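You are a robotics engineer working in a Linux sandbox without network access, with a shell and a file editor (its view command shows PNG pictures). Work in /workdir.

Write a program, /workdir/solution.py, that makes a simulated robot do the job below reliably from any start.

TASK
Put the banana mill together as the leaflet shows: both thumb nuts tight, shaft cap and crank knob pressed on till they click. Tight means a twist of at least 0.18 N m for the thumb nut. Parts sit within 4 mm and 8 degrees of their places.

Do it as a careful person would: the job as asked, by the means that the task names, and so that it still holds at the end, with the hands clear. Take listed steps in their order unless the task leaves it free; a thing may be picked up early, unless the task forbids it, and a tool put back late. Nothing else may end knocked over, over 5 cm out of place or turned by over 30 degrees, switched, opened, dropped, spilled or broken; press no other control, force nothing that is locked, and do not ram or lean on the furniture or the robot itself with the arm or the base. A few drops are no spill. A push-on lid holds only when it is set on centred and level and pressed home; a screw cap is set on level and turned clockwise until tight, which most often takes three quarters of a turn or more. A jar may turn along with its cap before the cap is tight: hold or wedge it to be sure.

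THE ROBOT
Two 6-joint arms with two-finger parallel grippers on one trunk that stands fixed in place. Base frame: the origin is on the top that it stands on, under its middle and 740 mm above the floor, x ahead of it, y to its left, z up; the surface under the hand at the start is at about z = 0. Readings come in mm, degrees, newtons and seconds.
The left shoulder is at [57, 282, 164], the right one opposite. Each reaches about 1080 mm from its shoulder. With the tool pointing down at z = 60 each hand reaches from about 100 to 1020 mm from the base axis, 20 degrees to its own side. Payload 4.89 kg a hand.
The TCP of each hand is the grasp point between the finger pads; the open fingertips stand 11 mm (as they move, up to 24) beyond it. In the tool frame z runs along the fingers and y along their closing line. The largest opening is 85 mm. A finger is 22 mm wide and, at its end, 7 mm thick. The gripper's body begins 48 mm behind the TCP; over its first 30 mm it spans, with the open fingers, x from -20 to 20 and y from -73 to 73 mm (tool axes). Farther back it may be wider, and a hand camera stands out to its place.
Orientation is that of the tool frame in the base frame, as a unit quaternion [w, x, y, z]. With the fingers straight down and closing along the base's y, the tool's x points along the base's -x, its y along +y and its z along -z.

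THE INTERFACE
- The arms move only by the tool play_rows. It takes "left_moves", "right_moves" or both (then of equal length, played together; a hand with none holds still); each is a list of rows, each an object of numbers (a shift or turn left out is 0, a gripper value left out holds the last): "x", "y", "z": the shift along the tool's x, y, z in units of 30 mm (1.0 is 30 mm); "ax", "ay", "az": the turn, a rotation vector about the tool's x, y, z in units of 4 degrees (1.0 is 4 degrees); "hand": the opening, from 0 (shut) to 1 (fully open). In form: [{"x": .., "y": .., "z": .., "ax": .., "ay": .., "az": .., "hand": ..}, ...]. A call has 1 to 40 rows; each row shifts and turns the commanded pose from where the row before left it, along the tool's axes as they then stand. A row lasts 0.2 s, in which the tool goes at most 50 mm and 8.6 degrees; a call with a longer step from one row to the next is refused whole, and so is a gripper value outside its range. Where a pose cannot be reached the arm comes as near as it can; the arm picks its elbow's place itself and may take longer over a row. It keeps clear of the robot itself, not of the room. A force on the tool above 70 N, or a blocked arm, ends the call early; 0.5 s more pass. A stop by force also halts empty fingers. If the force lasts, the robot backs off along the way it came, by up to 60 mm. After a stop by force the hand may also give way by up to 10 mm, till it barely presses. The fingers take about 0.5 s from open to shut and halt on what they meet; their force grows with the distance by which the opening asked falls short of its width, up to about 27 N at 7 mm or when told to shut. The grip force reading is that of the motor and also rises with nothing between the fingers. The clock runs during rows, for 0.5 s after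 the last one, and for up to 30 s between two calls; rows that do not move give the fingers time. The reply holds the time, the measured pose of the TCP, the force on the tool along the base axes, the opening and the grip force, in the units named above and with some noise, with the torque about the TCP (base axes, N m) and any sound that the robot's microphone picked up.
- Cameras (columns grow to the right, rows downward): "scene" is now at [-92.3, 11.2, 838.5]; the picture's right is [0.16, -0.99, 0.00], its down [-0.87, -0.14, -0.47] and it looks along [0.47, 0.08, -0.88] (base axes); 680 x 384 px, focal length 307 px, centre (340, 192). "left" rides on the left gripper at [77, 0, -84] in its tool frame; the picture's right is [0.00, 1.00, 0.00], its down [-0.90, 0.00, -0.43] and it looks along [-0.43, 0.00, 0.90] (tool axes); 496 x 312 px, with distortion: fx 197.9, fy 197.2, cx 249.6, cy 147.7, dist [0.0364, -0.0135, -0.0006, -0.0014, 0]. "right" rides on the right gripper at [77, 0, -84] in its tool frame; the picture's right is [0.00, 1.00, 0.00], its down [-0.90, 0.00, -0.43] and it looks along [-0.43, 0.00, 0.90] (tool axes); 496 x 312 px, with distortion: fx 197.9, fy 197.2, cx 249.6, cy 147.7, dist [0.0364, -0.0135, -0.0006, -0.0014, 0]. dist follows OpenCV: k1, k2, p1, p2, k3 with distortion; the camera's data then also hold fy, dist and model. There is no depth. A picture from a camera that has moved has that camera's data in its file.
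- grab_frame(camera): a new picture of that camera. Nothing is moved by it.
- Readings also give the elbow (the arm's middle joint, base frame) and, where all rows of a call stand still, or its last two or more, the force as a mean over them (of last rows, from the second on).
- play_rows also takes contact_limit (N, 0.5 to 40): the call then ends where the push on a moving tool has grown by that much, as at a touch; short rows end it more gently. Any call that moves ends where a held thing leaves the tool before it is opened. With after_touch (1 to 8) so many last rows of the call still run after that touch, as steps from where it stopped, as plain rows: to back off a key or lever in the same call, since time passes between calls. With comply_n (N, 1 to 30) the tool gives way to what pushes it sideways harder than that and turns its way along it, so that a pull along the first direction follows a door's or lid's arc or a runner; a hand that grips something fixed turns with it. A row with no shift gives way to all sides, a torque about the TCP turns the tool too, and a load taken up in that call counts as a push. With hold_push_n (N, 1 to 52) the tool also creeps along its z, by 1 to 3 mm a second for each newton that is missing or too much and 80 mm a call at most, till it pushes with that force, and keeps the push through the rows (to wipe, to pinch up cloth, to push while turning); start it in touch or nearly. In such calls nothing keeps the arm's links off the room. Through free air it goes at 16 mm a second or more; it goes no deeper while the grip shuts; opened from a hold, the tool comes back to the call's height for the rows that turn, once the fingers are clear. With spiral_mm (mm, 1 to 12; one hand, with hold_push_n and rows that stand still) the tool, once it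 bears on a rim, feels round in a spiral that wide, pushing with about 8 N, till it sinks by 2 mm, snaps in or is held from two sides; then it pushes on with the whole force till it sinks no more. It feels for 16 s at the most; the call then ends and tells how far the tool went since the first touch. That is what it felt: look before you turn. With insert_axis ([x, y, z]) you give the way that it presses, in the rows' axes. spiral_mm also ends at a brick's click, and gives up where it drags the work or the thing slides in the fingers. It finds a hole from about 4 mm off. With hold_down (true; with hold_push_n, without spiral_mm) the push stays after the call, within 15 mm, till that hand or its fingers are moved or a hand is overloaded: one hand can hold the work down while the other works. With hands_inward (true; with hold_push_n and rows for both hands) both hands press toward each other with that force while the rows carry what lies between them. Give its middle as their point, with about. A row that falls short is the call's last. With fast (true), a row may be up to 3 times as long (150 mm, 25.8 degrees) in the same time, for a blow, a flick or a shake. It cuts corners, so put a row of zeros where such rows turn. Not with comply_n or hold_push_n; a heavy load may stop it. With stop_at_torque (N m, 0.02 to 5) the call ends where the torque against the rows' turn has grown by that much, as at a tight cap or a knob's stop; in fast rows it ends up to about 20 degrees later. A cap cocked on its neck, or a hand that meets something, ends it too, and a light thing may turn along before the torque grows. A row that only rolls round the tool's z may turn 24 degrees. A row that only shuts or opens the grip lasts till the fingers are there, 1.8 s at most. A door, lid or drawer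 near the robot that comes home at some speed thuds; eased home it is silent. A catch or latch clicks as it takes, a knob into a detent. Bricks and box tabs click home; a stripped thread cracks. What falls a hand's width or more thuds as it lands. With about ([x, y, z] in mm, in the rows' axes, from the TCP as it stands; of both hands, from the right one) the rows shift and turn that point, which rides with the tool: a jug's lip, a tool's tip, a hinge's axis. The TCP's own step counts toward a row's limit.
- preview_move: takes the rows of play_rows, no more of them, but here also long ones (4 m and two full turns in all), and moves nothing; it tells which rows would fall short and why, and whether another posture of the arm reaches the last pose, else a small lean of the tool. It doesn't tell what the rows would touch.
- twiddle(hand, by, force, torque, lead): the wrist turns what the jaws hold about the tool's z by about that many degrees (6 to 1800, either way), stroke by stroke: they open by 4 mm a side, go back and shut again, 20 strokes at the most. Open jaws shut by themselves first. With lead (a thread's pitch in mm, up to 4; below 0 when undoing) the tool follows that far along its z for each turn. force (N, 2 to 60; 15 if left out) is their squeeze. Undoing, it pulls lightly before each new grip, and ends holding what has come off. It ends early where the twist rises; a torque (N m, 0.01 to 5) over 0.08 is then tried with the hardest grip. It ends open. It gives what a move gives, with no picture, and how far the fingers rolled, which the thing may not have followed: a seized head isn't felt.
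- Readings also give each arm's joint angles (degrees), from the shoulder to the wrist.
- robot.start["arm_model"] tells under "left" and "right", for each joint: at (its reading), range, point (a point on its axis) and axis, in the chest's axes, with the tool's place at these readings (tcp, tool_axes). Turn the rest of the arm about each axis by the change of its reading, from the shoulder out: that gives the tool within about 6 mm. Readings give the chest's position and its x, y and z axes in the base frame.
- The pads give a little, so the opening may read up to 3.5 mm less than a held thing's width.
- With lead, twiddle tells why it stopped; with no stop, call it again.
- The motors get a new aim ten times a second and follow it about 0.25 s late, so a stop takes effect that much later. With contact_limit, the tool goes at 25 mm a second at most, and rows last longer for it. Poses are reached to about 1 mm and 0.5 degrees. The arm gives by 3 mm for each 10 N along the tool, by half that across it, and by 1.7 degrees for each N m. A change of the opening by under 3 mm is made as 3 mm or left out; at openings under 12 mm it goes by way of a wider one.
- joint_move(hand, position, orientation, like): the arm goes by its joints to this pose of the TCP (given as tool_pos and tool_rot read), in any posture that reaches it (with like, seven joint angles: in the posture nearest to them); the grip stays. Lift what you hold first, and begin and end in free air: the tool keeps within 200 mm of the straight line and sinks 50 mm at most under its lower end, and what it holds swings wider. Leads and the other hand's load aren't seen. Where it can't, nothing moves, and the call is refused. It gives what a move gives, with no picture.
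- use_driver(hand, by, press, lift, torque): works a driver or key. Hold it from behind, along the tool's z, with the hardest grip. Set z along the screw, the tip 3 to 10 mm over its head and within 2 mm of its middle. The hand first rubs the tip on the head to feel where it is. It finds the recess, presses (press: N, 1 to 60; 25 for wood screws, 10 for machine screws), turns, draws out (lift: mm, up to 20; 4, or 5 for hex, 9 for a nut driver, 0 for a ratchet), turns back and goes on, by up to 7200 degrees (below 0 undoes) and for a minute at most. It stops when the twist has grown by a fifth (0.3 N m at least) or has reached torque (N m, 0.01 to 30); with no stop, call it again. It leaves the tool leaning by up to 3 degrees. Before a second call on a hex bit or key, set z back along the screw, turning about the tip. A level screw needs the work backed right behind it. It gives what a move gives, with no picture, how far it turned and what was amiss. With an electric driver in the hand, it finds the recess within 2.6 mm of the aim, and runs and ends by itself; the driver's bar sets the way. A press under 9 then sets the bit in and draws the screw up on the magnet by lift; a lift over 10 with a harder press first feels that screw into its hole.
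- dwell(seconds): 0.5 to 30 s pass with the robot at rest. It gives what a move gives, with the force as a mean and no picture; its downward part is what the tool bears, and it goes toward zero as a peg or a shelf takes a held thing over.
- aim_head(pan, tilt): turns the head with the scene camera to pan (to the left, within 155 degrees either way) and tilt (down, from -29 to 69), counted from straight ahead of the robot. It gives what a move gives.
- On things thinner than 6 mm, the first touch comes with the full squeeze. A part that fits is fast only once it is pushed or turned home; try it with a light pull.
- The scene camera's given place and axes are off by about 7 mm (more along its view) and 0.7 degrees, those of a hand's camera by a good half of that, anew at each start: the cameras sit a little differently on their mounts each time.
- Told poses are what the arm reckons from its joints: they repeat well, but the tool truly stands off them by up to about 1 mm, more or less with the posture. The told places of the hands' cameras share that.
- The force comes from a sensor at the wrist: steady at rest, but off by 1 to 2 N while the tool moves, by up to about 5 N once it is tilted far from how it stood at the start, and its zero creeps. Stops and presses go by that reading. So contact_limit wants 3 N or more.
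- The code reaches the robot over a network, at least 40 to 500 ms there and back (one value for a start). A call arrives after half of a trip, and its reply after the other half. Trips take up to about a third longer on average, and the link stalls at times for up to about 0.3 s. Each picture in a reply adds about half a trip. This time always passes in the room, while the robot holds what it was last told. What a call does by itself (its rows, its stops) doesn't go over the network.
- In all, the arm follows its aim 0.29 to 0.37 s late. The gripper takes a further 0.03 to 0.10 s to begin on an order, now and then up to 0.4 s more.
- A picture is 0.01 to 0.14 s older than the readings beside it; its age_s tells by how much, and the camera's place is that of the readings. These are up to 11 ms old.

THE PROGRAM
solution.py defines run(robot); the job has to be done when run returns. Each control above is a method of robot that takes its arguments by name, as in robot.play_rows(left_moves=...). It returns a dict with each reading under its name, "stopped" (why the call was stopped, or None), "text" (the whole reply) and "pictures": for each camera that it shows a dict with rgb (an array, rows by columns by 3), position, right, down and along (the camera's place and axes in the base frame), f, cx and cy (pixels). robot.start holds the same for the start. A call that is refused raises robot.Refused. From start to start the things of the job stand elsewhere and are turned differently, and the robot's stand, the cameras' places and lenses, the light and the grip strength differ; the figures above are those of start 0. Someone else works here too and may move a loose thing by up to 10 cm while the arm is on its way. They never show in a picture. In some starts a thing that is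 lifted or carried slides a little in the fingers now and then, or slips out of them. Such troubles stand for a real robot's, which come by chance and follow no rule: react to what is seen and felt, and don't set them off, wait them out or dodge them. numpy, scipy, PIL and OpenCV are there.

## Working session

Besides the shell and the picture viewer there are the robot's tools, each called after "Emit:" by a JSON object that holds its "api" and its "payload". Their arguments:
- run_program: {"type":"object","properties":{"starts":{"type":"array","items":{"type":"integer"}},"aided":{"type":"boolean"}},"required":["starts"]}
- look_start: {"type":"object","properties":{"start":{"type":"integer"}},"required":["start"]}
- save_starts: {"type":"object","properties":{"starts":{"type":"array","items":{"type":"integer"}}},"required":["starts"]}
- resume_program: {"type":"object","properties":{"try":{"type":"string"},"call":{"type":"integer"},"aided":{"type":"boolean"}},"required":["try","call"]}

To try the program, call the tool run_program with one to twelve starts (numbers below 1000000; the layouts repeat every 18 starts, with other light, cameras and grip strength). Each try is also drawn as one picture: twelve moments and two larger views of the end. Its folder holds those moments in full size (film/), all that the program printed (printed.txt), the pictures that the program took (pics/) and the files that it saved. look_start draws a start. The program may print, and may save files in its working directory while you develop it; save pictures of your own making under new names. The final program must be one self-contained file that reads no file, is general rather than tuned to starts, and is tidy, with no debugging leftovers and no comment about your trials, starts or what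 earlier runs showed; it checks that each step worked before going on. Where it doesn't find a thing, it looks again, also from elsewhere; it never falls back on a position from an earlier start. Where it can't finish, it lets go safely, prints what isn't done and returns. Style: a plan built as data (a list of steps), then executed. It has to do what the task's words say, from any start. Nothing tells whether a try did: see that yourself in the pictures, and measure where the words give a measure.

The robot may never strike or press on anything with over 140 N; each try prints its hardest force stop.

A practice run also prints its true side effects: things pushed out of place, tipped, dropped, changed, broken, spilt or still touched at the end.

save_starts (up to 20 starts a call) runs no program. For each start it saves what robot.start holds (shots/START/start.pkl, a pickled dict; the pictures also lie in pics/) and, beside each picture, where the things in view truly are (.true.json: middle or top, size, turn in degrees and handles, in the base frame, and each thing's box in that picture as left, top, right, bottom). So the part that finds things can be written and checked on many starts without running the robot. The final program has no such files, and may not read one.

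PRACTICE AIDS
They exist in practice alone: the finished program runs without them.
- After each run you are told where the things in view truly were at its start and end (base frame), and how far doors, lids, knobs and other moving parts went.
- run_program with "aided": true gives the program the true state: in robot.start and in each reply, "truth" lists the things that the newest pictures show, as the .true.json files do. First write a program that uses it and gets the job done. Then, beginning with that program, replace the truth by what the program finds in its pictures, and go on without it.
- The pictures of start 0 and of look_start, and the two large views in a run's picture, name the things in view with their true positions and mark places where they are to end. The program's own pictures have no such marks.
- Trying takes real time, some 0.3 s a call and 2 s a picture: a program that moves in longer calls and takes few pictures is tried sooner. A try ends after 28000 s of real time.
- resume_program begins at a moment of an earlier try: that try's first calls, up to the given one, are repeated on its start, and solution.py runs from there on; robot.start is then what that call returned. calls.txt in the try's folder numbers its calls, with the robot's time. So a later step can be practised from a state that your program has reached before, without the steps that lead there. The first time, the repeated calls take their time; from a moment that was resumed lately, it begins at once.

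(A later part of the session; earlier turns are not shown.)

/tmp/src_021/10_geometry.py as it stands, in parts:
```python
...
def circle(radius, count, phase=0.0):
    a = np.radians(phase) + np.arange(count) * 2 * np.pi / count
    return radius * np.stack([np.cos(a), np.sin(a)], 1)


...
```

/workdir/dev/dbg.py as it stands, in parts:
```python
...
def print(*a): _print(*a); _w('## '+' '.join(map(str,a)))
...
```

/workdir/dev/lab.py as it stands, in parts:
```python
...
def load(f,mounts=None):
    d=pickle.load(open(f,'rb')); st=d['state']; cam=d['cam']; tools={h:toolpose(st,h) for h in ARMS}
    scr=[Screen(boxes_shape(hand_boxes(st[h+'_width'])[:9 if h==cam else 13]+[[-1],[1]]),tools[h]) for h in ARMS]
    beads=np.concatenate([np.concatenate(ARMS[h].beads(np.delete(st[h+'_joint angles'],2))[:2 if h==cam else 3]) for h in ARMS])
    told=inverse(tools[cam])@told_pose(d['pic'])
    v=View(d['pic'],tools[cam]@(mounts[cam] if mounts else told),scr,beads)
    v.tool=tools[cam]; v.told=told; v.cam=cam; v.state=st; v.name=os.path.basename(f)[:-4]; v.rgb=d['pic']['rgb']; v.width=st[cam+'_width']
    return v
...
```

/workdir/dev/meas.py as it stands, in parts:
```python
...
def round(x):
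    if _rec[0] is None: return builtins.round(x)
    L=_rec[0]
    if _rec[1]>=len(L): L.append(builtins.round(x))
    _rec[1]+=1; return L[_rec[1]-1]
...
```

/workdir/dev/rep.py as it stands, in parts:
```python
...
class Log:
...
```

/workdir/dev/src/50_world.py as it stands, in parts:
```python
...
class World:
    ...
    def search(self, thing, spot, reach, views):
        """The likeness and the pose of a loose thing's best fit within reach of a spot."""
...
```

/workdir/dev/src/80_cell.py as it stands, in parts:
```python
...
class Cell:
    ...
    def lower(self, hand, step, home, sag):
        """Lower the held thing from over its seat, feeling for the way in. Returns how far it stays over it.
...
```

View /tmp/sl.png

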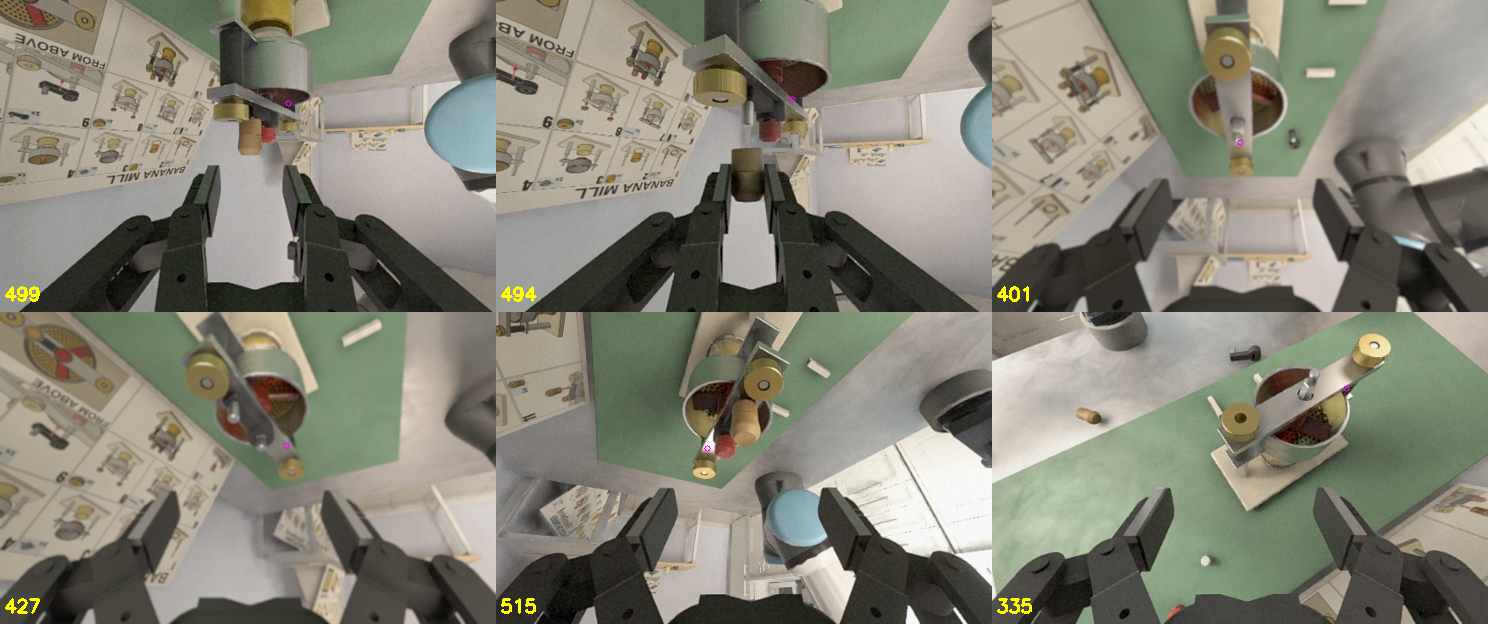

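```bash
cd /workdir; export OMP_NUM_THREADS=1 OPENBLAS_NUM_THREADS=1
python3 - <<'E'
import json,glob,numpy as np,cv2
P='/workdir/runs/026_start128/pics/'
p=np.array([374,189,126.]); c=[]
for f in sorted(glob.glob(P+'*.json')):
    d=json.load(open(f)); n=int(f.split('/')[-1][:3])
    v=p-np.array(d['position']); z=v@d['along']
    if z<30 or n<170 or n>330: continue
    u=d['cx']+d['f']*(v@d['right'])/z; w=d['cy']+d['f']*(v@d['down'])/z
    if 30<u<466 and 20<w<200 and np.linalg.norm(v)<300: c.append((n,f[:-5]+'.png',round(u),round(w)))
print([x[0] for x in c])
c=[c[i] for i in np.linspace(0,len(c)-1,9).round().astype(int)]
ims=[]
for n,f,u,w in c:
    im=cv2.imread(f); im=np.clip((im/255.)**0.7*255,0,255).astype(np.uint8); cv2.circle(im,(u,w),2,(255,0,255),1); cv2.putText(im,str(n),(4,300),0,0.6,(0,255,255),2); ims.append(im)
cv2.imwrite('/tmp/sl.png',np.vstack([np.hstack(ims[i:i+3]) for i in (0,3,6)]))
E
cat > /tmp/q.py <<'E'
exec(open('/workdir/dev/rep.py').read())
L=Log('025_start100')
for n in range(290,310):
    name,a,r=L.calls[n][:3]
    if not isinstance(r,dict): print(n,name,r); continue
    a={k:(len(v) if isinstance(v,list) else v) for k,v in a.items()}
    b=[(t['centre'],t['yaw']) for t in r.get('truth') or [] if t['name']=='mill base']
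    print(n,name,a,r.get('stopped'),r.get('right_tool_pos'),r.get('right_force'),r.get('right_width'),b)
print(L.calls[302][2]['text'][:1500])
E
python3 /tmp/q.py; grep -n -E "@(29[0-9]|30[0-9]) " -A1 runs/025_start100/trace.txt | cut -c1-220 | head -70
```

```text
[187, 193, 196, 198, 225, 247, 254, 257, 259, 276, 284, 286, 288, 302, 305, 307]
290 play_rows {'right_moves': 2} None [493.1, -250.0, 44.3] [0.5, -0.6, 0.3] 45.1 [([375.0, 120.0, 93.0], -90.0)]
291 play_rows {'right_moves': 3} None [493.1, -249.9, 45.2] [0.0, -0.3, 0.5] 26.9 [([375.0, 120.0, 93.0], -90.0)]
292 play_rows {'right_moves': 3} None [493.0, -249.7, 74.9] [0.3, 0.1, -0.7] 26.9 [([375.0, 120.0, 93.0], -90.0)]
293 play_rows {'right_moves': 14} None [412.0, -40.0, 131.1] [0.1, 0.0, 0.0] 26.9 [([375.0, 120.0, 93.0], -90.0)]
294 play_rows {'right_moves': 15} None [376.7, 53.2, 224.4] [0.6, -0.8, -0.2] 26.9 [([375.0, 120.0, 93.0], -90.0)]
295 play_rows {'right_moves': 2} None [376.5, 52.9, 214.7] [0.5, -0.2, 0.6] 26.9 [([375.0, 120.0, 93.0], -90.0)]
296 grab_frame {'camera': 'right'} None None None None [([375.0, 120.0, 93.0], -90.0)]
297 play_rows {'right_moves': 2} None [376.0, 52.0, 204.7] [0.3, -0.8, 0.4] 26.9 [([375.0, 120.0, 93.0], -90.0)]
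298 play_rows {'right_moves': 2} None [375.7, 52.9, 205.7] [0.5, -1.1, 0.4] 26.9 [([375.0, 120.0, 93.0], -90.0)]
299 play_rows {'right_moves': 2} None [374.7, 52.8, 205.7] [0.4, -0.5, 0.4] 26.9 [([375.0, 120.0, 93.0], -90.0)]
300 play_rows {'right_moves': 2} None [374.7, 51.6, 204.2] [0.5, -0.2, 0.4] 26.9 [([375.0, 120.0, 93.0], -90.0)]
301 play_rows {'right_moves': 6, 'contact_limit': 4} stopped in row 5 (right hand): the force on the tool changed by as much as was asked; the commanded pose now lies on the row's line, as far along as the tool got [374.9, 52.1, 197.2] [1.1, 0.7, -0.5] 26.9 [([375.0, 120.0, 93.0], -90.0)]
302 play_rows {'right_moves': 5, 'hold_push_n': 8, 'insert_axis': 3, 'spiral_mm': 4} stopped in row 5 (right hand): it sank and bears again, or is held from two sides; the commanded pose is now the measured one [374.6, 50.5, 191.7] [-1.0, -4.9, 1.0] 25.9 [([372.0, 118.0, 93.0], -88.0)]
303 play_rows {'right_moves': 3} None [374.6, 50.4, 191.7] [0.5, 0.3, 0.8] 45.1 [([372.0, 118.0, 93.0], -88.0)]
304 play_rows {'right_moves': 5} None [375.3, 52.2, 251.6] [0.7, -0.3, 0.6] 45.1 [([372.0, 118.0, 93.0], -88.0)]
305 grab_frame {'camera': 'right'} None None None None [([372.0, 118.0, 93.0], -88.0)]
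306 play_rows {'right_moves': 22} None [376.3, 49.9, 240.1] [-0.7, -1.5, 1.0] 85.1 [([372.0, 118.0, 93.0], -88.0)]
307 grab_frame {'camera': 'right'} None None None None [([372.0, 118.0, 93.0], -88.0)]
308 play_rows {'right_moves': 16} None [435.8, 17.9, 185.7] [-0.4, -1.7, 0.7] 85.1 [([372.0, 118.0, 93.0], -88.0)]
309 grab_frame {'camera': 'right'} None None None None [([372.0, 118.0, 93.0], -88.0)]
time_s: 951.5
left_tool_pos: [399.5, 470.2, 379.8]
left_tool_rot: [0.001, 0.001, 1.0, 0.0]
left_force: [0.2, -1.6, 0.2]
left_mean force: [0.12, -1.53, 0.32]
left_moment: [0.23, 0.03, 0.02]
left_width: 85.1
left_gripper_force: 0.1
left_joint angles: [-31.4, -23.6, 0.0, 103.6, 80.1, 90.0, -31.6]
left_elbow: [-82.2, 325.2, 553.0]
right_tool_pos: [374.6, 50.5, 191.7]
right_tool_rot: [-0.008, -0.386, 0.922, -0.003]
right_force: [-1.0, -4.9, 1.0]
right_mean force: [0.35, -0.76, 7.37]
right_moment: [-0.12, 0.14, 0.02]
right_width: 25.9
right_gripper_force: 30.4
right_joint angles: [42.5, 12.1, 0.0, 99.4, 110.6, 90.0, -2.9]
right_elbow: [121.1, -354.1, 580.0]
right joints allow a turn about the tool's z of: [170.0, -170.0]
the right tool went since the first touch: [-0.3, -2.0, -0.9]
chest position: [0.1, 0.0, 164.0]
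chest axes: [[1.0, -0.0001, 0.0], [0.0001, 1.0, 0.0], [0.0, 0.0, 1.0]]
head pan, tilt: [8.0, 59.9]
stopped in row 5 (right hand): it sank and bears again, or is held from two sides; the commanded pose is now the measured one
409:      @290 t924 play right_m=2 p[493.1 -250.0 44.3] F[0.5 -0.6 0.3] w45.1
410:      @291 t926 play right_m=3 p[493.1 -249.9 45.2] F[0.0 -0.3 0.5] w26.9
411:      @292 t928 play right_m=3 p[493.0 -249.7 74.9] F[0.3 0.1 -0.7] w26.9
412-pick(nut right/w26.8/c8.4/tilt0>0 #2) -> None 0.1s
413:      @293 t931 play right_m=14 p[412.0 -40.0 131.1] F[0.1 0.0 0.0] w26.9
414:      @294 t935 play right_m=15 p[376.7 53.2 224.4] F[0.6 -0.8 -0.2] w26.9
415:      @295 t937 play right_m=2 p[376.5 52.9 214.7] F[0.5 -0.2 0.6] w26.9
416:      @296 pic right
417- sight_mill(#1) -> [0.64 (-0.4 -0.9 2.2|t0 h0)] 0.1s
--
419:      @297 t939 play right_m=2 p[376.0 52.0 204.7] F[0.3 -0.8 0.4] w26.9
420:      @298 t940 play right_m=2 p[375.7 52.9 205.7] F[0.5 -1.1 0.4] w26.9
421:      @299 t942 play right_m=2 p[374.7 52.8 205.7] F[0.4 -0.5 0.4] w26.9
422:      @300 t943 play right_m=2 p[374.7 51.6 204.2] F[0.5 -0.2 0.4] w26.9
423:      @301 t945 play right_m=6 contact=4 p[374.9 52.1 197.2] F[1.1 0.7 -0.5] w26.9 s:row 5 (right hand): dF by as much as was asked; the commanded pose now lies on the row's l
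424:      @302 t952 play right_m=5 hold_pu=8 spiral_=4 p[374.6 50.5 191.7] F[-1.0 -4.9 1.0] w25.9 s:row 5 (right hand): it sank and bears again, or is held from two sides; the commanded pose
425-lower(right nut (374.8 52.3 195.1|t179 h-135) 2.72) -> -3.41 0.0s
426:      @303 t954 play right_m=3 p[374.6 50.4 191.7] F[0.5 0.3 0.8] w45.1
427:      @304 t956 play right_m=5 p[375.3 52.2 251.6] F[0.7 -0.3 0.6] w45.1
428:      @305 pic right
429:      @306 t962 play right_m=22 p[376.3 49.9 240.1] F[-0.7 -1.5 1.0] w85.1
430:      @307 pic right
431:      @308 t967 play right_m=16 p[435.8 17.9 185.7] F[-0.4 -1.7 0.7] w85.1
432:      @309 pic right
433- sight_mill(#3) -> [0.58 (2.9 -16.5 1.4|t0 h2)] 0.4s
```

View /tmp/sl.png

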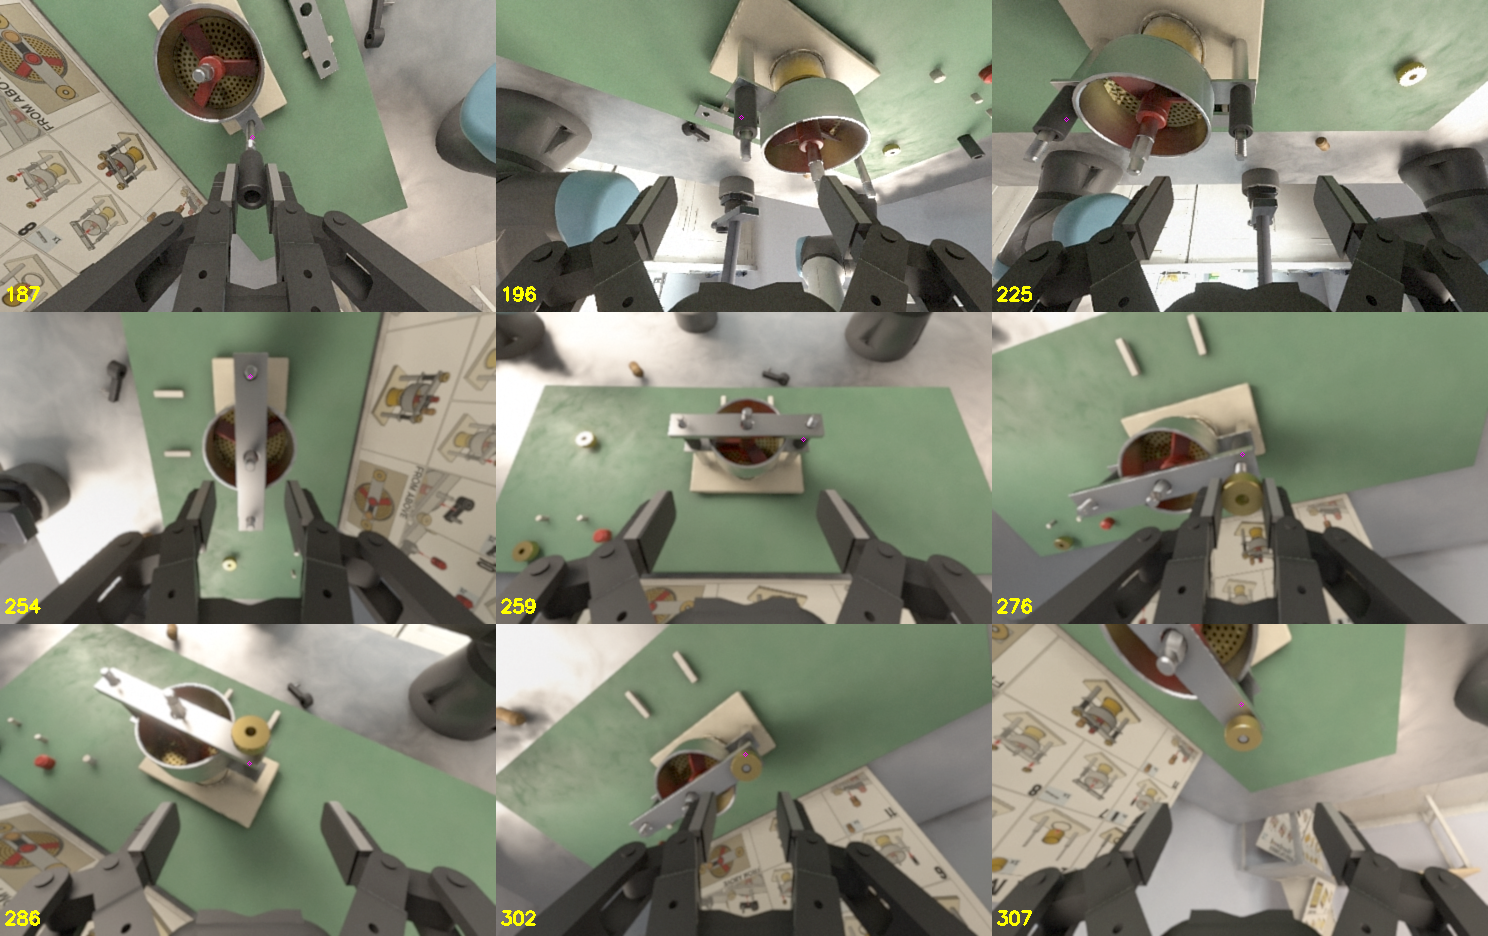

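```bash
cd /workdir; export OMP_NUM_THREADS=1 OPENBLAS_NUM_THREADS=1
cat > /tmp/q.py <<'E'
exec(open('/workdir/dev/rep.py').read())
for run in sys.argv[1:]:
    run=os.path.basename(run); L=Log(run); last=0; lows=[]
    for l in open(f'/workdir/runs/{run}/trace.txt'):
        m=re.search(r'@(\d+) ',l)
        if m: last=int(m.group(1))
        if l.startswith('lower('): lows.append((last,l.strip()))
    for n,e in enumerate(L.calls):
        if isinstance(e[1],dict) and 'spiral_mm' in e[1] and isinstance(e[2],dict):
            h='left' if 'left_moves' in e[1] else 'right'
            lw=next((l for k,l in lows if k>=n),'?')
            went=re.search(r'first touch: (\[.*?\])',e[2]['text'])
            b=lambda k:[(*t['centre'][:2],t['yaw']) for t in L.calls[k][2].get('truth') or [] if t['name']=='mill base']
            p0,p1=L.calls[n-1][2],e[2]
            print(run[4:],n,lw[6:75],'| sp',e[1]['spiral_mm'],'z',p0[h+'_tool_pos'][2],'F',p0[h+'_force'],'->',p1[h+'_tool_pos'][2],went and went.group(1),'%.0fs'%(p1['time_s']-p0['time_s']),(p1['stopped'] or '')[28:50],'' if b(n-1)==b(n) else ('MOVED',b(n-1),b(n)))
E
python3 /tmp/q.py runs/025_* runs/020_* runs/019_* runs/022_* 2>&1 | cut -c1-260
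python3 - <<'E'
for s in range(122,134):
    c=[l.split() for l in open(f'/workdir/runs/026_start{s}/calls.txt') if l[0].isdigit()]
    t=[float(x[1]) for x in c]; out=[]
    tw=[i for i,x in enumerate(c) if x[3]=='twiddle' and c[i-1][3]!='twiddle' and not any(y[3]=='twiddle' for y in c[i-8:i])]
    for i in tw:
        pics=[k for k in range(i) if c[k][3]=='grab_frame'][-4:]
        out.append(' '.join('%.1f'%(t[k]-t[k-1]) for k in range(pics[0]+2,pics[1])))
    print(s,' | '.join(out))
E
```

```text
start100 302 right nut (374.8 52.3 195.1|t179 h-135) 2.72) -> -3.41 0.0s | sp 4 z 197.2 F [1.1, 0.7, -0.5] -> 191.7 [-0.3, -2.0, -0.9] 7s ): it sank and bears a ('MOVED', [(375.0, 120.0, -90.0)], [(372.0, 118.0, -88.0)])
start102 278 right nut (376.2 -47.3 196.1|t175 h-150) 3.94) -> -4.31 0.0s | sp 4 z 198.8 F [0.4, -0.7, -0.4] -> 191.8 [1.1, 0.8, -6.7] 3s ): it sank and bears a 
start113 191 right sleeve (375.3 2.8 152.6|t178 h-120) 0) -> -1.57 0.1s | sp 2.5 z 201.1 F [0.1, 1.7, -0.9] -> 151.0 [0.2, 1.1, -0.1] 11s ): it sank and bears a 
start115 361 left cap (324.1 69.0 198.7|t180 h135) 0) -> -0.11 0.0s | sp 4 z 204.6 F [-0.2, 0.8, 0.9] -> 198.6 [0.2, -0.3, -5.9] 3s : it sank and bears ag 
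start120 514 right knob (382.8 -31.1 196.6|t120 h133) 0) -> -0.87 0.1s | sp 4 z 207.8 F [-0.8, -4.5, -0.1] -> 195.7 [-0.9, -2.8, -0.8] 19s  
start42 165 left sleeve (374.6 188.8 151.6|t179 h120)) -> -0.97 0.1s | sp 2.5 z 199.8 F [0.2, -0.8, 0.5] -> 150.6 [0.2, -1.5, 0.0] 14s : it sank and bears ag 
start43 390 left cap (323.5 69.4 199.1|t180 h-180)) -> 0.65 0.0s | sp 4 z 206.0 F [0.1, -0.3, 0.2] -> 199.7 [-0.5, 0.4, -6.3] 4s : it sank and bears ag 
start51 158 left sleeve (374.8 189.0 152.8|t180 h120)) -> -2.45 0.0s | sp 2.5 z 200.0 F [0.9, -0.2, -0.7] -> 150.4 [0.1, -1.5, -0.1] 15s : it sank and bears ag 
start52 219 left bridge (373.3 20.9 172.3|t179 h90)) -> -0.68 0.0s | sp 2.5 z 184.0 F [0.0, 0.2, -1.1] -> 171.6 [1.4, -1.7, -12.0] 4s : it sank and bears ag 
start58 223 left bridge (375.3 119.2 170.5|t180 h90)) -> 0.33 0.0s | sp 2.5 z 176.6 F [0.3, -0.5, 1.9] -> 170.8 [-1.2, 1.5, -5.9] 6s : it sank and bears ag 
start58 358 right crank (373.6 118.8 183.3|t180 h-72)) -> 0.16 0.0s | sp 2.5 z 197.6 F [-0.4, 0.2, 2.7] -> 183.5 [-0.2, -0.2, -14.1] 10s ): it sank and bears a 
start62 143 right paddle (373.7 20.4 179.0|t180 h-180)) -> 2.94 0.1s | sp 2.5 z 183.9 F [-0.9, -0.9, 1.2] -> 182.7 [0.6, -1.4, -1.4] 17s  
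start62 229 left bridge (374.9 20.1 172.6|t180 h90)) -> 0.65 0.0s | sp 2.5 z 179.5 F [-1.4, -1.2, 1.0] -> 173.3 [0.6, -1.4, -6.0] 4s : it sank and bears ag 
start62 453 left knob (364.6 -5.2 200.2|t120 h119)) -> -2.36 0.1s | sp 4 z 212.3 F [-0.7, 1.5, -0.9] -> 197.8 [-2.8, -3.4, -1.4] 19s  
start86 144 right paddle (324.5 19.5 179.3|t180 h-120)) -> 5.07 0.1s | sp 2.5 z 186.2 F [0.7, -0.1, 1.2] -> 185.5 [0.4, -1.7, -0.7] 18s  
start86 147 right paddle (324.5 19.5 179.3|t180 h-120)) -> 5.07 0.1s | sp 2.5 z 185.3 F [0.1, 0.1, 1.6] -> 184.5 [0.6, -1.5, -0.8] 18s  
start86 276 left bridge (325.1 20.3 171.3|t180 h90)) -> 0.27 0.0s | sp 2.5 z 177.4 F [-0.2, 0.2, 1.5] -> 171.6 [0.5, -0.5, -6.0] 7s : it sank and bears ag 
start36 221 left bridge (374.0 120.4 170.5|t176 h90)) -> 0.01 0.0s | sp 2.5 z 177.0 F [-1.2, -0.7, 0.6] -> 170.5 [-0.3, -0.5, -6.5] 4s : it sank and bears ag 
start39 184 left sleeve (374.3 238.5 153.1|t180 h120)) -> -2.59 0.1s | sp 2.5 z 200.1 F [0.1, -0.4, -0.5] -> 150.5 [0.1, -1.4, 0.0] 14s : it sank and bears ag 
start39 213 right sleeve (375.2 101.6 151.4|t180 h-120)) -> -1.23 0.1s | sp 2.5 z 200.1 F [-0.2, -0.2, -0.4] -> 150.2 [-0.1, 1.6, 0.0] 12s ): it sank and bears a 
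start44 482 left knob (365.6 -7.1 201.2|t120 h120)) -> -0.08 0.0s | sp 4 z 214.1 F [1.8, -1.3, 2.7] -> 201.1 [-0.2, 0.3, -12.7] 4s : it sank and bears ag 
start45 401 left knob (378.4 114.0 197.3|t135 h105)) -> -1.39 0.1s | sp 4 z 207.3 F [-0.6, 1.0, 1.5] -> 195.9 [0.9, 0.3, -0.4] 18s  
start48 218 left bridge (375.4 20.5 172.3|t180 h90)) -> -0.23 0.1s | sp 2.5 z 178.2 F [0.8, -0.3, 1.5] -> 172.1 [-0.1, -0.7, -6.0] 4s : it sank and bears ag 
start100 376 left cap (374.2 119.2 199.8|t180 h150)) -> -0.21 0.1s | sp 4 z 205.6 F [0.4, -1.4, 0.6] -> 199.6 [4.2, -2.0, -0.1] 18s  
122 1.1 1.8 1.6 1.5 | 1.2 1.7 1.5 1.8
123 1.2 1.9 1.6 1.9 | 1.2 1.9 1.7 1.6
124 1.7 1.5 1.8 | 1.7 1.8 1.5
125 2.2 2.1 2.1 | 1.5 2.0 6.9 1.9 2.1
126 1.3 1.8 1.7 1.8 | 1.2 1.3 1.2 2.1 1.7 1.8
127 1.3 1.9 2.0 1.8 2.1 | 1.6 1.7 1.9 2.1
128 1.3 1.8 7.3 1.6 1.8 | 1.2 1.2 1.3 1.8 1.7 1.6
129 1.8 1.6 1.9 | 1.3 1.2 1.6 1.7 1.7 1.6
130 1.2 1.9 1.6 1.7 | 1.8 1.6 1.9
131 1.2 1.7 1.6 1.6 | 2.0 1.6 1.8
132 1.4 1.4 2.1 1.7 2.0 | 1.4 1.9 2.0 2.0
133 1.2 1.2 1.8 1.6 1.8 | 1.2 1.5 1.6 1.6 1.6
```

```bash
cd /workdir; grep -n "def feel_toward" -A62 solution.py; sed -n 1498,1560p solution.py
```

```text
1191:    def feel_toward(self, goal, limit, step=3.0):
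1192-        """Go straight toward the goal till the push on the tool has grown by the limit."""
1193-        return self.play(self.straight(self.aim, goal, step), contact_limit=limit)
1194-
1195-    def push_down(self, force, poses=None, **options):
1196-        down = [float(v) for v in -self.aim[2, :3]]
1197-        self.play(poses or [self.aim] * 5, hold_push_n=force, insert_axis=down, **options)
1198-
1199-    def settle(self, goal):
1200-        """Nudge the tool till it reads the goal pose."""
1201-        for _ in range(3):
1202-            distance, angle = gap(self.pose, goal)
1203-            if distance < 0.75 and angle < 0.45:
1204-                return
1205-            self.aim = self.pose
1206-            self.line(goal)
1207-
1208-    def set_width(self, width):
1209-        self.play([self.aim] * 3, width)
1210-
1211-    # Finding a free way.
1212-
1213-    def boxes(self, width=None):
1214-        """The hand's boxes at its opening and at the given one, and a box round what it holds."""
1215-        boxes = [hand_boxes(self.width)] + [hand_boxes(width) for _ in range(width is not None)]
1216-        if self.load is not None:
1217-            corners = apply(self.grip, self.load.shape.corners)
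1218-            boxes.append([(corners.min(0), corners.max(0))])
1219-        return np.concatenate(boxes)
1220-
1221-    def obstacles(self, other_rests=False):
1222-        other = self.other
1223-        joints = other.arm.solve(other.rest) if other_rests else other.joints
1224-        return np.concatenate([HEAD_POLE, *other.arm.beads(joints)])
1225-
1226-    def slack(self, T, room, obstacles):
1227-        """By how much the arm at a pose stays clearer of the robot and of the room than it has to."""
1228-        joints = self.arm.solve(T)
1229-        if joints is None:
1230-            return -np.inf
1231-        return min(self.arm.self_gap(joints, obstacles) - self.SELF_GAP,
1232-                   room.bead_gap(np.concatenate(self.arm.beads(joints)[1:3])) - self.ARM_GAP)
1233-
1234-    def dislike(self, T):
1235-        """The cost of trying a pose like those that have failed."""
1236-        return 25 * sum(distance < 15 and angle < 20 for distance, angle in (gap(T, U) for U in self.failures))
1237-
1238-    def sweep(self, start, end):
1239-        """Poses for the rows of a move from one set of joint angles to another."""
1240-        fine = [self.arm.forward(start + share * (end - start)) for share in np.linspace(0, 1, 9)]
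1241-        steps = np.array([gap(a, b) for a, b in zip(fine, fine[1:])]) / (self.ROW_SHIFT, self.ROW_TURN)
1242-        count = int(np.ceil(8 * steps.max() / self.pace + 1e-6))
1243-        return [self.arm.forward(start + (i + 1) / count * (end - start)) for i in range(count)]
1244-
1245-    def routes(self, start, goal):
1246-        """The poses of ways from start to goal: the direct one first, then ever higher ones."""
1247-        for height, back in [(0, 0), *itertools.product((130, 150, 180, 230, 300, 380, 460), (0, 50, 120))]:
1248-            ends = [T @ shift(z=-back) for T in (start, goal)]
1249-            tops = [moved(T, Z * max(0, height - T[2, 3])) for T in ends]
1250-            joints = [self.arm.solve(T) for T in tops]
1251-            if joints[0] is not None and joints[1] is not None:
1252-                legs = [self.straight(a, b) if gap(a, b)[0] > 0.5 else []
1253-                        for a, b in ((start, ends[0]), (ends[0], tops[0]), (tops[1], ends[1]), (ends[1], goal))]


# ---------------------------------------------------------------------------
# The robot at its table: the skills that the plan calls on.
# ---------------------------------------------------------------------------

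STEP_ATTEMPTS = 10
SEAT_TOLERANCE = 3.0
SHALLOW_ENTRY = 10.0    # on such a seat, a part that stands on the rim is like one that has sagged in the fingers
NUT_TORQUE, NUT_PITCH = 0.28, 1.25


def persist(name, action, attempts=3):
    """Carry out an action, starting over from where things stand after any trouble."""
    for _ in range(attempts):
        try:
            return action()
        except Trouble as trouble:
            print(f'{name}: {trouble}')
    raise Trouble(f'{name} failed {attempts} times')


class Cell:
    """The robot, its two hands and what it knows of the table."""

    def __init__(self, robot):
        self.robot, self.readings, self.sounds = robot, dict(robot.start), []
        self.hands = {name: Hand(self, name) for name in ('left', 'right')}
        self.active = self.hands['left']    # the hand whose turn it is; the other one is parked
        self.world, self.explored = None, False

    def call(self, control, **arguments):
        try:
            reply = getattr(self.robot, control)(**arguments)
        except self.robot.Refused as refusal:
            raise Trouble(f'{control} was refused: {refusal}') from None
        self.readings.update(reply)
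        self.sounds.append(str(reply.get('heard', '')))
        return reply

    def room(self, *without):
        """What the hands must keep clear of: till the table is explored, all that could stand on it."""
        if self.world is None:
            return Room(np.zeros((0, 3)), lambda points: np.clip(0.8 * points[:, 0] - 263, 185, 275),
                        lambda points: np.inf)
        room = self.world.room(*without)
        if not self.explored:
            room.floor = lambda points: 185 if self.world.base.pose is None else 95
        return room

    def robot_outline(self, viewer=None):
        """The screens and the spheres by which the robot itself can block a view."""
        screens, beads = [], []
        for hand in self.hands.values():
            boxes = hand_boxes(hand.width)[:9 if hand is viewer else None]
            screens.append(Screen(boxes_shape(boxes + [[-1], [1]]), hand.pose))
            beads += hand.arm.beads(hand.joints)[:2 if hand is viewer else 3]
        return screens, np.concatenate(beads)

    def take_turn(self, hand):
        hand.other.park()
        self.active = hand
        return hand
```

```bash
cd /workdir; sed -n 520,700p solution.py; grep -n "def calibrate" -A42 solution.py; grep -n "def sight_mill" -A30 solution.py; cat dev/lab.py | head -40
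```

```text
        return self.camera[:3, 3]

    def project(self, points):
        q = apply(inverse(self.camera), points)
        depth = np.maximum(q[..., 2], 1)
        x, y = q[..., 0] / depth, q[..., 1] / depth
        r2 = np.minimum(x * x + y * y, 3)
        k1, k2, p1, p2, k3 = self.distortion
        k = 1 + r2 * (k1 + r2 * (k2 + r2 * k3))
        return np.stack([x * k + 2 * p1 * x * y + p2 * (r2 + 2 * x * x),
                         y * k + 2 * p2 * x * y + p1 * (r2 + 2 * y * y)], -1) * self.focal + self.centre

    def shows(self, points, screens=()):
        """Which points are in the picture, with nothing of the robot or of the screens before them."""
        pixels = self.project(points)
        shown = ((pixels > 3) & (pixels < self.size - 4)).all(1)
        shown[shown] = in_sight(self.eye, points[shown], (*self.screens, *screens), self.beads)
        return shown


def lookup(image, pixels):
    columns, rows = (np.clip(np.rint(pixels[..., i]).astype(int), 0, image.shape[1 - i] - 1) for i in (0, 1))
    return image[rows, columns]


def interpolate(image, pixels):
    pixels = pixels.astype(np.float32)
    return cv2.remap(image, pixels[..., 0], pixels[..., 1], cv2.INTER_CUBIC, borderMode=cv2.BORDER_REPLICATE)


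def doubled(normals):
    """Directions at twice their angle, so that opposite ones become equal."""
    return np.column_stack([normals[:, 0] ** 2 - normals[:, 1] ** 2, 2 * normals[:, 0] * normals[:, 1]])


def visible_edges(shape, T, view, screens=(), most=500):
    """The shape's edge points that a view shows.

    With each come its outward normal in the picture, whether it is on the outline and its length in pixels.
    """
    eye = apply(inverse(T), view.eye)
    points, directions, first, second = shape.edges.transpose(1, 0, 2)
    front = [np.einsum('ij,ij->i', eye - points, normals) > 0 for normals in (first, second)]
    index = np.flatnonzero((front[0] != front[1]) | (shape.sharp & front[0] & front[1]))
    stride = 1 + len(index) // most
    index = index[::stride]
    lifted = points[index] + 0.5 * unit(first[index] + second[index]) + 0.5 * unit(eye - points[index])
    shown = view.shows(apply(T, lifted), screens)
    shown[shown] = ~hidden(eye, lifted[shown], shape.triangles)
    index = index[shown]
    points, directions, outline = points[index], unit(directions[index]), (front[0] != front[1])[index]
    outward = unit(np.cross(directions, points - eye))
    outward *= np.where(np.einsum('ij,ij->i', outward, first[index] + second[index]) < 0, -1, 1)[:, None]
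    outline[outline] = ~hidden(eye, eye + 3 * (points + outward - eye)[outline], shape.triangles)
    pixels, ahead, beside = (view.project(apply(T, points + step)) for step in (0, directions, outward))
    normals = unit((ahead - pixels)[:, ::-1] * (1, -1))
    normals *= np.where(np.einsum('ij,ij->i', normals, beside - pixels) < 0, -1, 1)[:, None]
    return points, normals, outline, np.linalg.norm(ahead - pixels, axis=1) * shape.spacing * stride


def edge_candidates(view, pixels, normals, reach):
    """Where along each normal the colour changes fastest, and how clearly."""
    steps = np.arange(-reach - 1, reach + 1.1, 0.5)
    line = pixels[:, None] + steps[:, None] * normals[:, None]
    profile = interpolate(view.image, line)
    change = np.linalg.norm(profile[:, 2:] - profile[:, :-2], axis=2)
    before, here, after = change[:, :-2], change[:, 1:-1], change[:, 2:]
    offsets = steps[2:-2] + 0.25 * np.clip((before - after) / np.minimum(before - 2 * here + after, -1e-6), -1, 1)
    facing = np.einsum('ijk,ik->ij', interpolate(view.contours, line[:, 2:-2]), doubled(normals))
    return offsets, ((here >= before) & (here > after)) * ramp(facing, 0.1, 0.9) * np.sqrt(here / 50)


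def align(sightings, spreads, reaches, start=0.0):
    """Adjust numbers, each 0 give or take its spread, till the shapes' edges lie on those of the pictures.

    sightings(numbers) lists (view, shape, pose, screens). Outlines may all look a little too wide or too narrow.
    """
    spreads = np.append(spreads, 0.3)
    x = np.append(np.zeros(len(spreads) - 1) + start, 0)
    for reach in reaches:
        varied = [sightings(x[:-1] + 0.01 * change) for change in np.eye(len(x) - 1)]
        found = []
        for i, (view, shape, T, screens) in enumerate(sightings(x[:-1])):
            points, normals, outline, lengths = visible_edges(shape, T, view, screens)
            if len(points):
                pixels = view.project(apply(T, points))
                slopes = [np.einsum('ij,ij->i', view.project(apply(other[i][2], points)) - pixels, normals) / 0.01
                          for other in varied]
                weights = np.minimum(lengths, 4) / 10 * np.where(outline, 1, 0.5)
                candidates = edge_candidates(view, pixels + x[-1] * normals * outline[:, None], normals, reach)
                found.append((np.column_stack(slopes + [outline]), weights, *candidates))
        if not found:
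            break
        slopes, weights, offsets, strengths = map(np.concatenate, zip(*found))
        step = np.zeros(len(x))
        for blur in np.geomspace(reach * 0.6, max(0.6, reach * 0.2), 8):
            belief = strengths * np.exp(-0.5 * ((offsets - (slopes @ step)[:, None]) / blur) ** 2)
            total = belief.sum(1) + 1e-9
            weighted = slopes.T * weights * total / (total + 0.15) / max(0.5, blur * 0.6) ** 2
            step = np.linalg.solve(weighted @ slopes + np.diag(spreads ** -2),
                                   weighted @ ((belief * offsets).sum(1) / total) - x / spreads ** 2)
        x = x + step
    return x[:-1]


def nudge(numbers, frame):
    """The motion that shifts along and turns round a frame's axes by six numbers."""
    return frame @ shift(*numbers[:3]) @ spin(numbers[3:6]) @ inverse(frame)


def fit(shape, T, views, spreads, screens=(), frame=None, reaches=(5, 3, 2)):
    """The pose near T that suits the views best; the spreads are along and round the frame's or the base axes."""
    frame = shift(*apply(T, shape.middle)) if frame is None else frame
    x = align(lambda x: [(view, shape, nudge(x, frame) @ T, screens) for view in views], spreads, reaches)
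    return nudge(x, frame) @ T


def likeness(kind, T, views, screens=(), offsets=np.zeros((1, 3)), rough=False):
    """How well the views bear out a thing at the pose T plus each offset, from about 0 to 1."""
    shape, total, weight = kind.shape, np.zeros(len(offsets)), 0.1
    for view in views:
        points, normals, outline, lengths = visible_edges(shape, T, view, screens, 120 if rough else 400)
        if len(points) < 8:
            continue
        middle = apply(T, shape.middle)
        slide = (view.project(middle + offsets) - view.project(middle))[:, None]
        pixels = view.project(apply(T, points)) + slide
        weights = lengths * np.where(outline, 1, 0.5)
        contours = lookup(view.rough_contours if rough else view.contours, pixels)
        support = np.einsum('ijk,jk->ij', contours, doubled(normals)) - np.where(outline, 0, 0.2)
        score = support @ weights / max(lengths[outline].sum() + 5, weights.sum() / 2)
        if kind.paint != 'steel':
            facing = np.einsum('ij,ij->i', unit(apply(inverse(T), view.eye) - shape.skin), shape.skin_normals)
            index = np.flatnonzero((facing > 0.3) & (shape.skin_paints == kind.paint))
            skin = apply(T, shape.skin[index[::1 + len(index) // 80]])
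            skin = skin[view.shows(skin, screens)]
            paint = view.paints[kind.paint]
            inside = lookup(paint, view.project(skin) + slide).sum(1) / (len(skin) + 1)
            outside = lookup(paint, (pixels + 2.5 * normals)[:, outline]).sum(1) / (outline.sum() + 1)
            score = (score + inside - 0.7 * outside) / 2
        share = weights.sum() / (shape.radius * 4)
        total, weight = total + share * score, weight + share
    return total / weight


def edge_support(sightings):
    """How well the pictures bear out the edges of the listed (view, shape, pose, screens), from about 0 to 1."""
    support, length = 0, 50
    for view, shape, T, screens in sightings:
        points, normals, outline, lengths = visible_edges(shape, T, view, screens)
        weights = lengths * np.where(outline, 1, 0.5)
        support += (lookup(view.contours, view.project(apply(T, points))) * doubled(normals)).sum(1) @ weights
        length += weights.sum()
    return support / length


def best_views(views, spot, radius, screens, count=5):
    """The views that show most of the room round a spot."""
    points = spot + np.column_stack([circle(radius * 0.7, 12), np.full(12, 5)])
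    worth = np.array([view.shows(points, screens).mean() ** 2 * view.focal[0] / np.linalg.norm(view.eye - spot)
                      for view in views])
    return [views[i] for i in np.argsort(-worth)[:count] if worth[i] > 0.02]


# ---------------------------------------------------------------------------
# What is known of the table, and how things are found on it.
# ---------------------------------------------------------------------------

CELL = 2.5
GROUND = np.stack(np.meshgrid(np.arange(40, 700, CELL), np.arange(-640, 760, CELL), 0, indexing='ij'), -1)[:, :, 0]
BOARD, FITTINGS, LEAFLET = board_shape(), board_fittings_shape(), leaflet_shape()
SURE, LIKELY, UNLIKE = 0.6, 0.4, 0.25    # likenesses
MILL_SEEN, PART_SEEN = 0.27, 0.17        # edge supports
NO_LEAN, ANY_LEAN = (6, 6, 0.5, 0.5, 0.5, 15), (6, 6, 4, 8, 8, 15)    # spreads for fitting a loose thing


@dataclass(eq=False)
class Thing:
    kind: Kind
    pose: np.ndarray = None    # None while it is not known where the thing is
    seat: np.ndarray = None    # its proper pose in the mill's frame, once it has been put there
1371:    def calibrate(self, views, base):
1372-        """Find how the camera truly sits from its views of the base and of the fingers. Returns the base's pose."""
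1373-        tools = [view.camera @ inverse(self.mount) for view in views]
1374-        fingers = copy.copy(views[-1])
1375-        fingers.screens, strips = (), strips_shape(self.width)
1376-
1377-        def mount(x):
1378-            return nudge(x[6:], shift(*self.mount[:3, 3])) @ self.mount
1379-
1380-        def of_base(x):
1381-            T = nudge(x, shift(*base.pose[:3, 3])) @ base.pose
1382-            return [(view, base.shape, view.camera @ inverse(tool @ mount(x)) @ T, ())
1383-                    for view, tool in zip(views, tools)]
1384-
1385-        def of_both(x):
1386-            return of_base(x) + [(fingers, strips, fingers.camera @ inverse(mount(x)), ())] * 2
1387-
1388-        spreads = (10, 10, 0.7, 0.2, 0.2, 5, 5, 5, 7, 1, 1, 1)
1389-        x = align(of_both, spreads, (4, 2, 2), align(of_base, spreads, (9, 6, 4, 2)))
1390-        self.mount = mount(x)
1391-        for view, tool in zip(views, tools):
1392-            view.camera = tool @ self.mount
1393-        return levelled(nudge(x, shift(*base.pose[:3, 3])) @ base.pose)
1394-
1395-
1396-# ---------------------------------------------------------------------------
1397-# Choosing how to hold a thing, so that it can be both picked up and put down.
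1398-# ---------------------------------------------------------------------------
1399-
1400-LEAST_MARGIN = 8.0    # by which the fingers open wider than what they take
1401-
1402-
1403-@dataclass
1404-class Move:
1405-    hand: Hand
1406-    pinch: Pinch
1407-    grip: np.ndarray     # the thing's pose in the tool frame
1408-    start: np.ndarray    # its poses before and after, each chosen among those that look the same
1409-    goal: np.ndarray
1410-    cost: float
1411-
1412-
1413-@functools.lru_cache(None)
958:    def sight_mill(self, views):
959-        """Fit the mill as a whole to the views. Returns the edge support and the small motion that it takes."""
960-        parts = [(thing, self.screens(thing)) for thing in self.mill()]
961-        frame = moved(self.base.pose, 60 * Z)
962-
963-        def sightings(x):
964-            return [(view, thing.shape, nudge(x, frame) @ thing.pose, screens)
965-                    for view in views for thing, screens in parts]
966-
967-        x = align(sightings, (4, 4, 0.7, 0.25, 0.25, 2), (7, 4, 2))
968-        return edge_support(sightings(x)), nudge(x, frame)
969-
970-    def sight_play(self, thing, views, turns=(0,), spread=1):
971-        """Renew the pose of a seated thing that has a little play, and may have turned by one of these angles."""
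972-        proper, screens = self.base.pose @ thing.seat, self.screens(thing)
973-        origin, angle = proper[:3, 3], heading(thing.pose[:3, 0]) - heading(proper[:3, 0])
974-
975-        def attempt(more):
976-            T = fit(thing.shape, turned(proper, (angle + more) * Z, origin), views,
977-                    (0.5, 0.5, 0.01, 0.01, 0.01, spread), screens, shift(*origin), (4, 2))
978-            return edge_support((view, thing.shape, T, screens) for view in views) - 0.02 * bool(more), T
979-
980-        thing.pose = likeliest(map(attempt, turns))[1]
981-
982-    def free_spots(self, near):
983-        """Places on the board with room all round them, the nearest first."""
984-        spots = GROUND[::8, ::8].reshape(-1, 3) + BOARD_TOP * Z
985-        spots = spots[(self.past_edge(spots).max(1) < -45) & (apply(inverse(self.board), spots)[:, 1] < 60)]
986-        points = np.concatenate([apply(self.board, FITTINGS.cloud)]
987-                                + [apply(thing.pose, thing.shape.cloud) for thing in self.known()])
988-        space = cKDTree(points[:, :2]).query(spots[:, :2])[0]
import pickle,glob,os,sys,json,time
for f in sorted(glob.glob('/workdir/dev/src/*.py')): exec(compile(open(f).read(),f,'exec'))
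np.set_printoptions(precision=2,suppress=True,linewidth=170)
KIND={'yellow catch cup':'cup','mill hopper':'hopper','sieve plate':'sieve','masher paddle':'paddle','spacer sleeve':'sleeve','bridge bar':'bridge','mill crank':'crank','thumb nut':'nut','shaft cap':'cap','crank knob':'knob','mill base':'base'}
SH={k:KINDS[k].shape for k in KINDS}
START0=pickle.load(open('/workdir/shots/0/start.pkl','rb'))
ARMS={h:Arm(h,START0) for h in ('left','right')}
def toolpose(st,h): return pose(Rotation.from_quat(np.roll(st[h+'_tool_rot'],-1)).as_matrix(),st[h+'_tool_pos'])
def load(f,mounts=None):
    d=pickle.load(open(f,'rb')); st=d['state']; cam=d['cam']; tools={h:toolpose(st,h) for h in ARMS}
    scr=[Screen(boxes_shape(hand_boxes(st[h+'_width'])[:9 if h==cam else 13]+[[-1],[1]]),tools[h]) for h in ARMS]
    beads=np.concatenate([np.concatenate(ARMS[h].beads(np.delete(st[h+'_joint angles'],2))[:2 if h==cam else 3]) for h in ARMS])
    told=inverse(tools[cam])@told_pose(d['pic'])
    v=View(d['pic'],tools[cam]@(mounts[cam] if mounts else told),scr,beads)
    v.tool=tools[cam]; v.told=told; v.cam=cam; v.state=st; v.name=os.path.basename(f)[:-4]; v.rgb=d['pic']['rgb']; v.width=st[cam+'_width']
    return v
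def truths(n):
    tr={}
    for f in glob.glob(f'/workdir/data/{n}/*.pkl'):
        d=pickle.load(open(f,'rb')); d=d.get('state',d)
        for t in d.get('truth') or []: tr[(t['name'],tuple(np.round(np.array(t['centre'])/12)) if t['name'] in('thumb nut','spacer sleeve') else 0)]=t
    return list(tr.values())
def overlay(v,items,size=300,margin=10,box=None,gam=0.8,col=(255,0,255)):
    pts=[v.project(apply(T,visible_edges(s,T,v,sc[0] if sc else ())[0])) for s,T,*sc in items]
    pts=np.concatenate(pts) if pts else np.zeros((0,2))
    if box is None:
        q=np.concatenate([v.project(apply(T,s.corners)) for s,T,*_ in items]); q=np.clip(q,0,v.size)
        c=(q.min(0)+q.max(0))/2; h=(q.max(0)-q.min(0)).max()/2+margin
    else: c,h=np.array(box[:2]),box[2]
    k=size/(2*h); M=np.array([[k,0,size/2-k*c[0]],[0,k,size/2-k*c[1]]])
    im=cv2.warpAffine((255*(v.rgb[:,:,::-1]/255.)**gam).astype(np.uint8),M,(size,size),flags=cv2.INTER_CUBIC)
    for p in pts@M[:,:2].T+M[:,2]:
        if np.abs(p).max()<5000: cv2.circle(im,(int(p[0]*16),int(p[1]*16)),13,col,-1,cv2.LINE_AA,4)
    cv2.putText(im,getattr(v,'name',''),(4,14),0,0.5,(0,255,255),1)
    return im
def sheet(ims,cols,out='/workdir/pics/m.png'):
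    ims=list(ims)
    while len(ims)%cols: ims.append(ims[0]*0)
    cv2.imwrite(out,np.vstack([np.hstack(ims[i:i+cols]) for i in range(0,len(ims),cols)]))
def truth_things(n):
```

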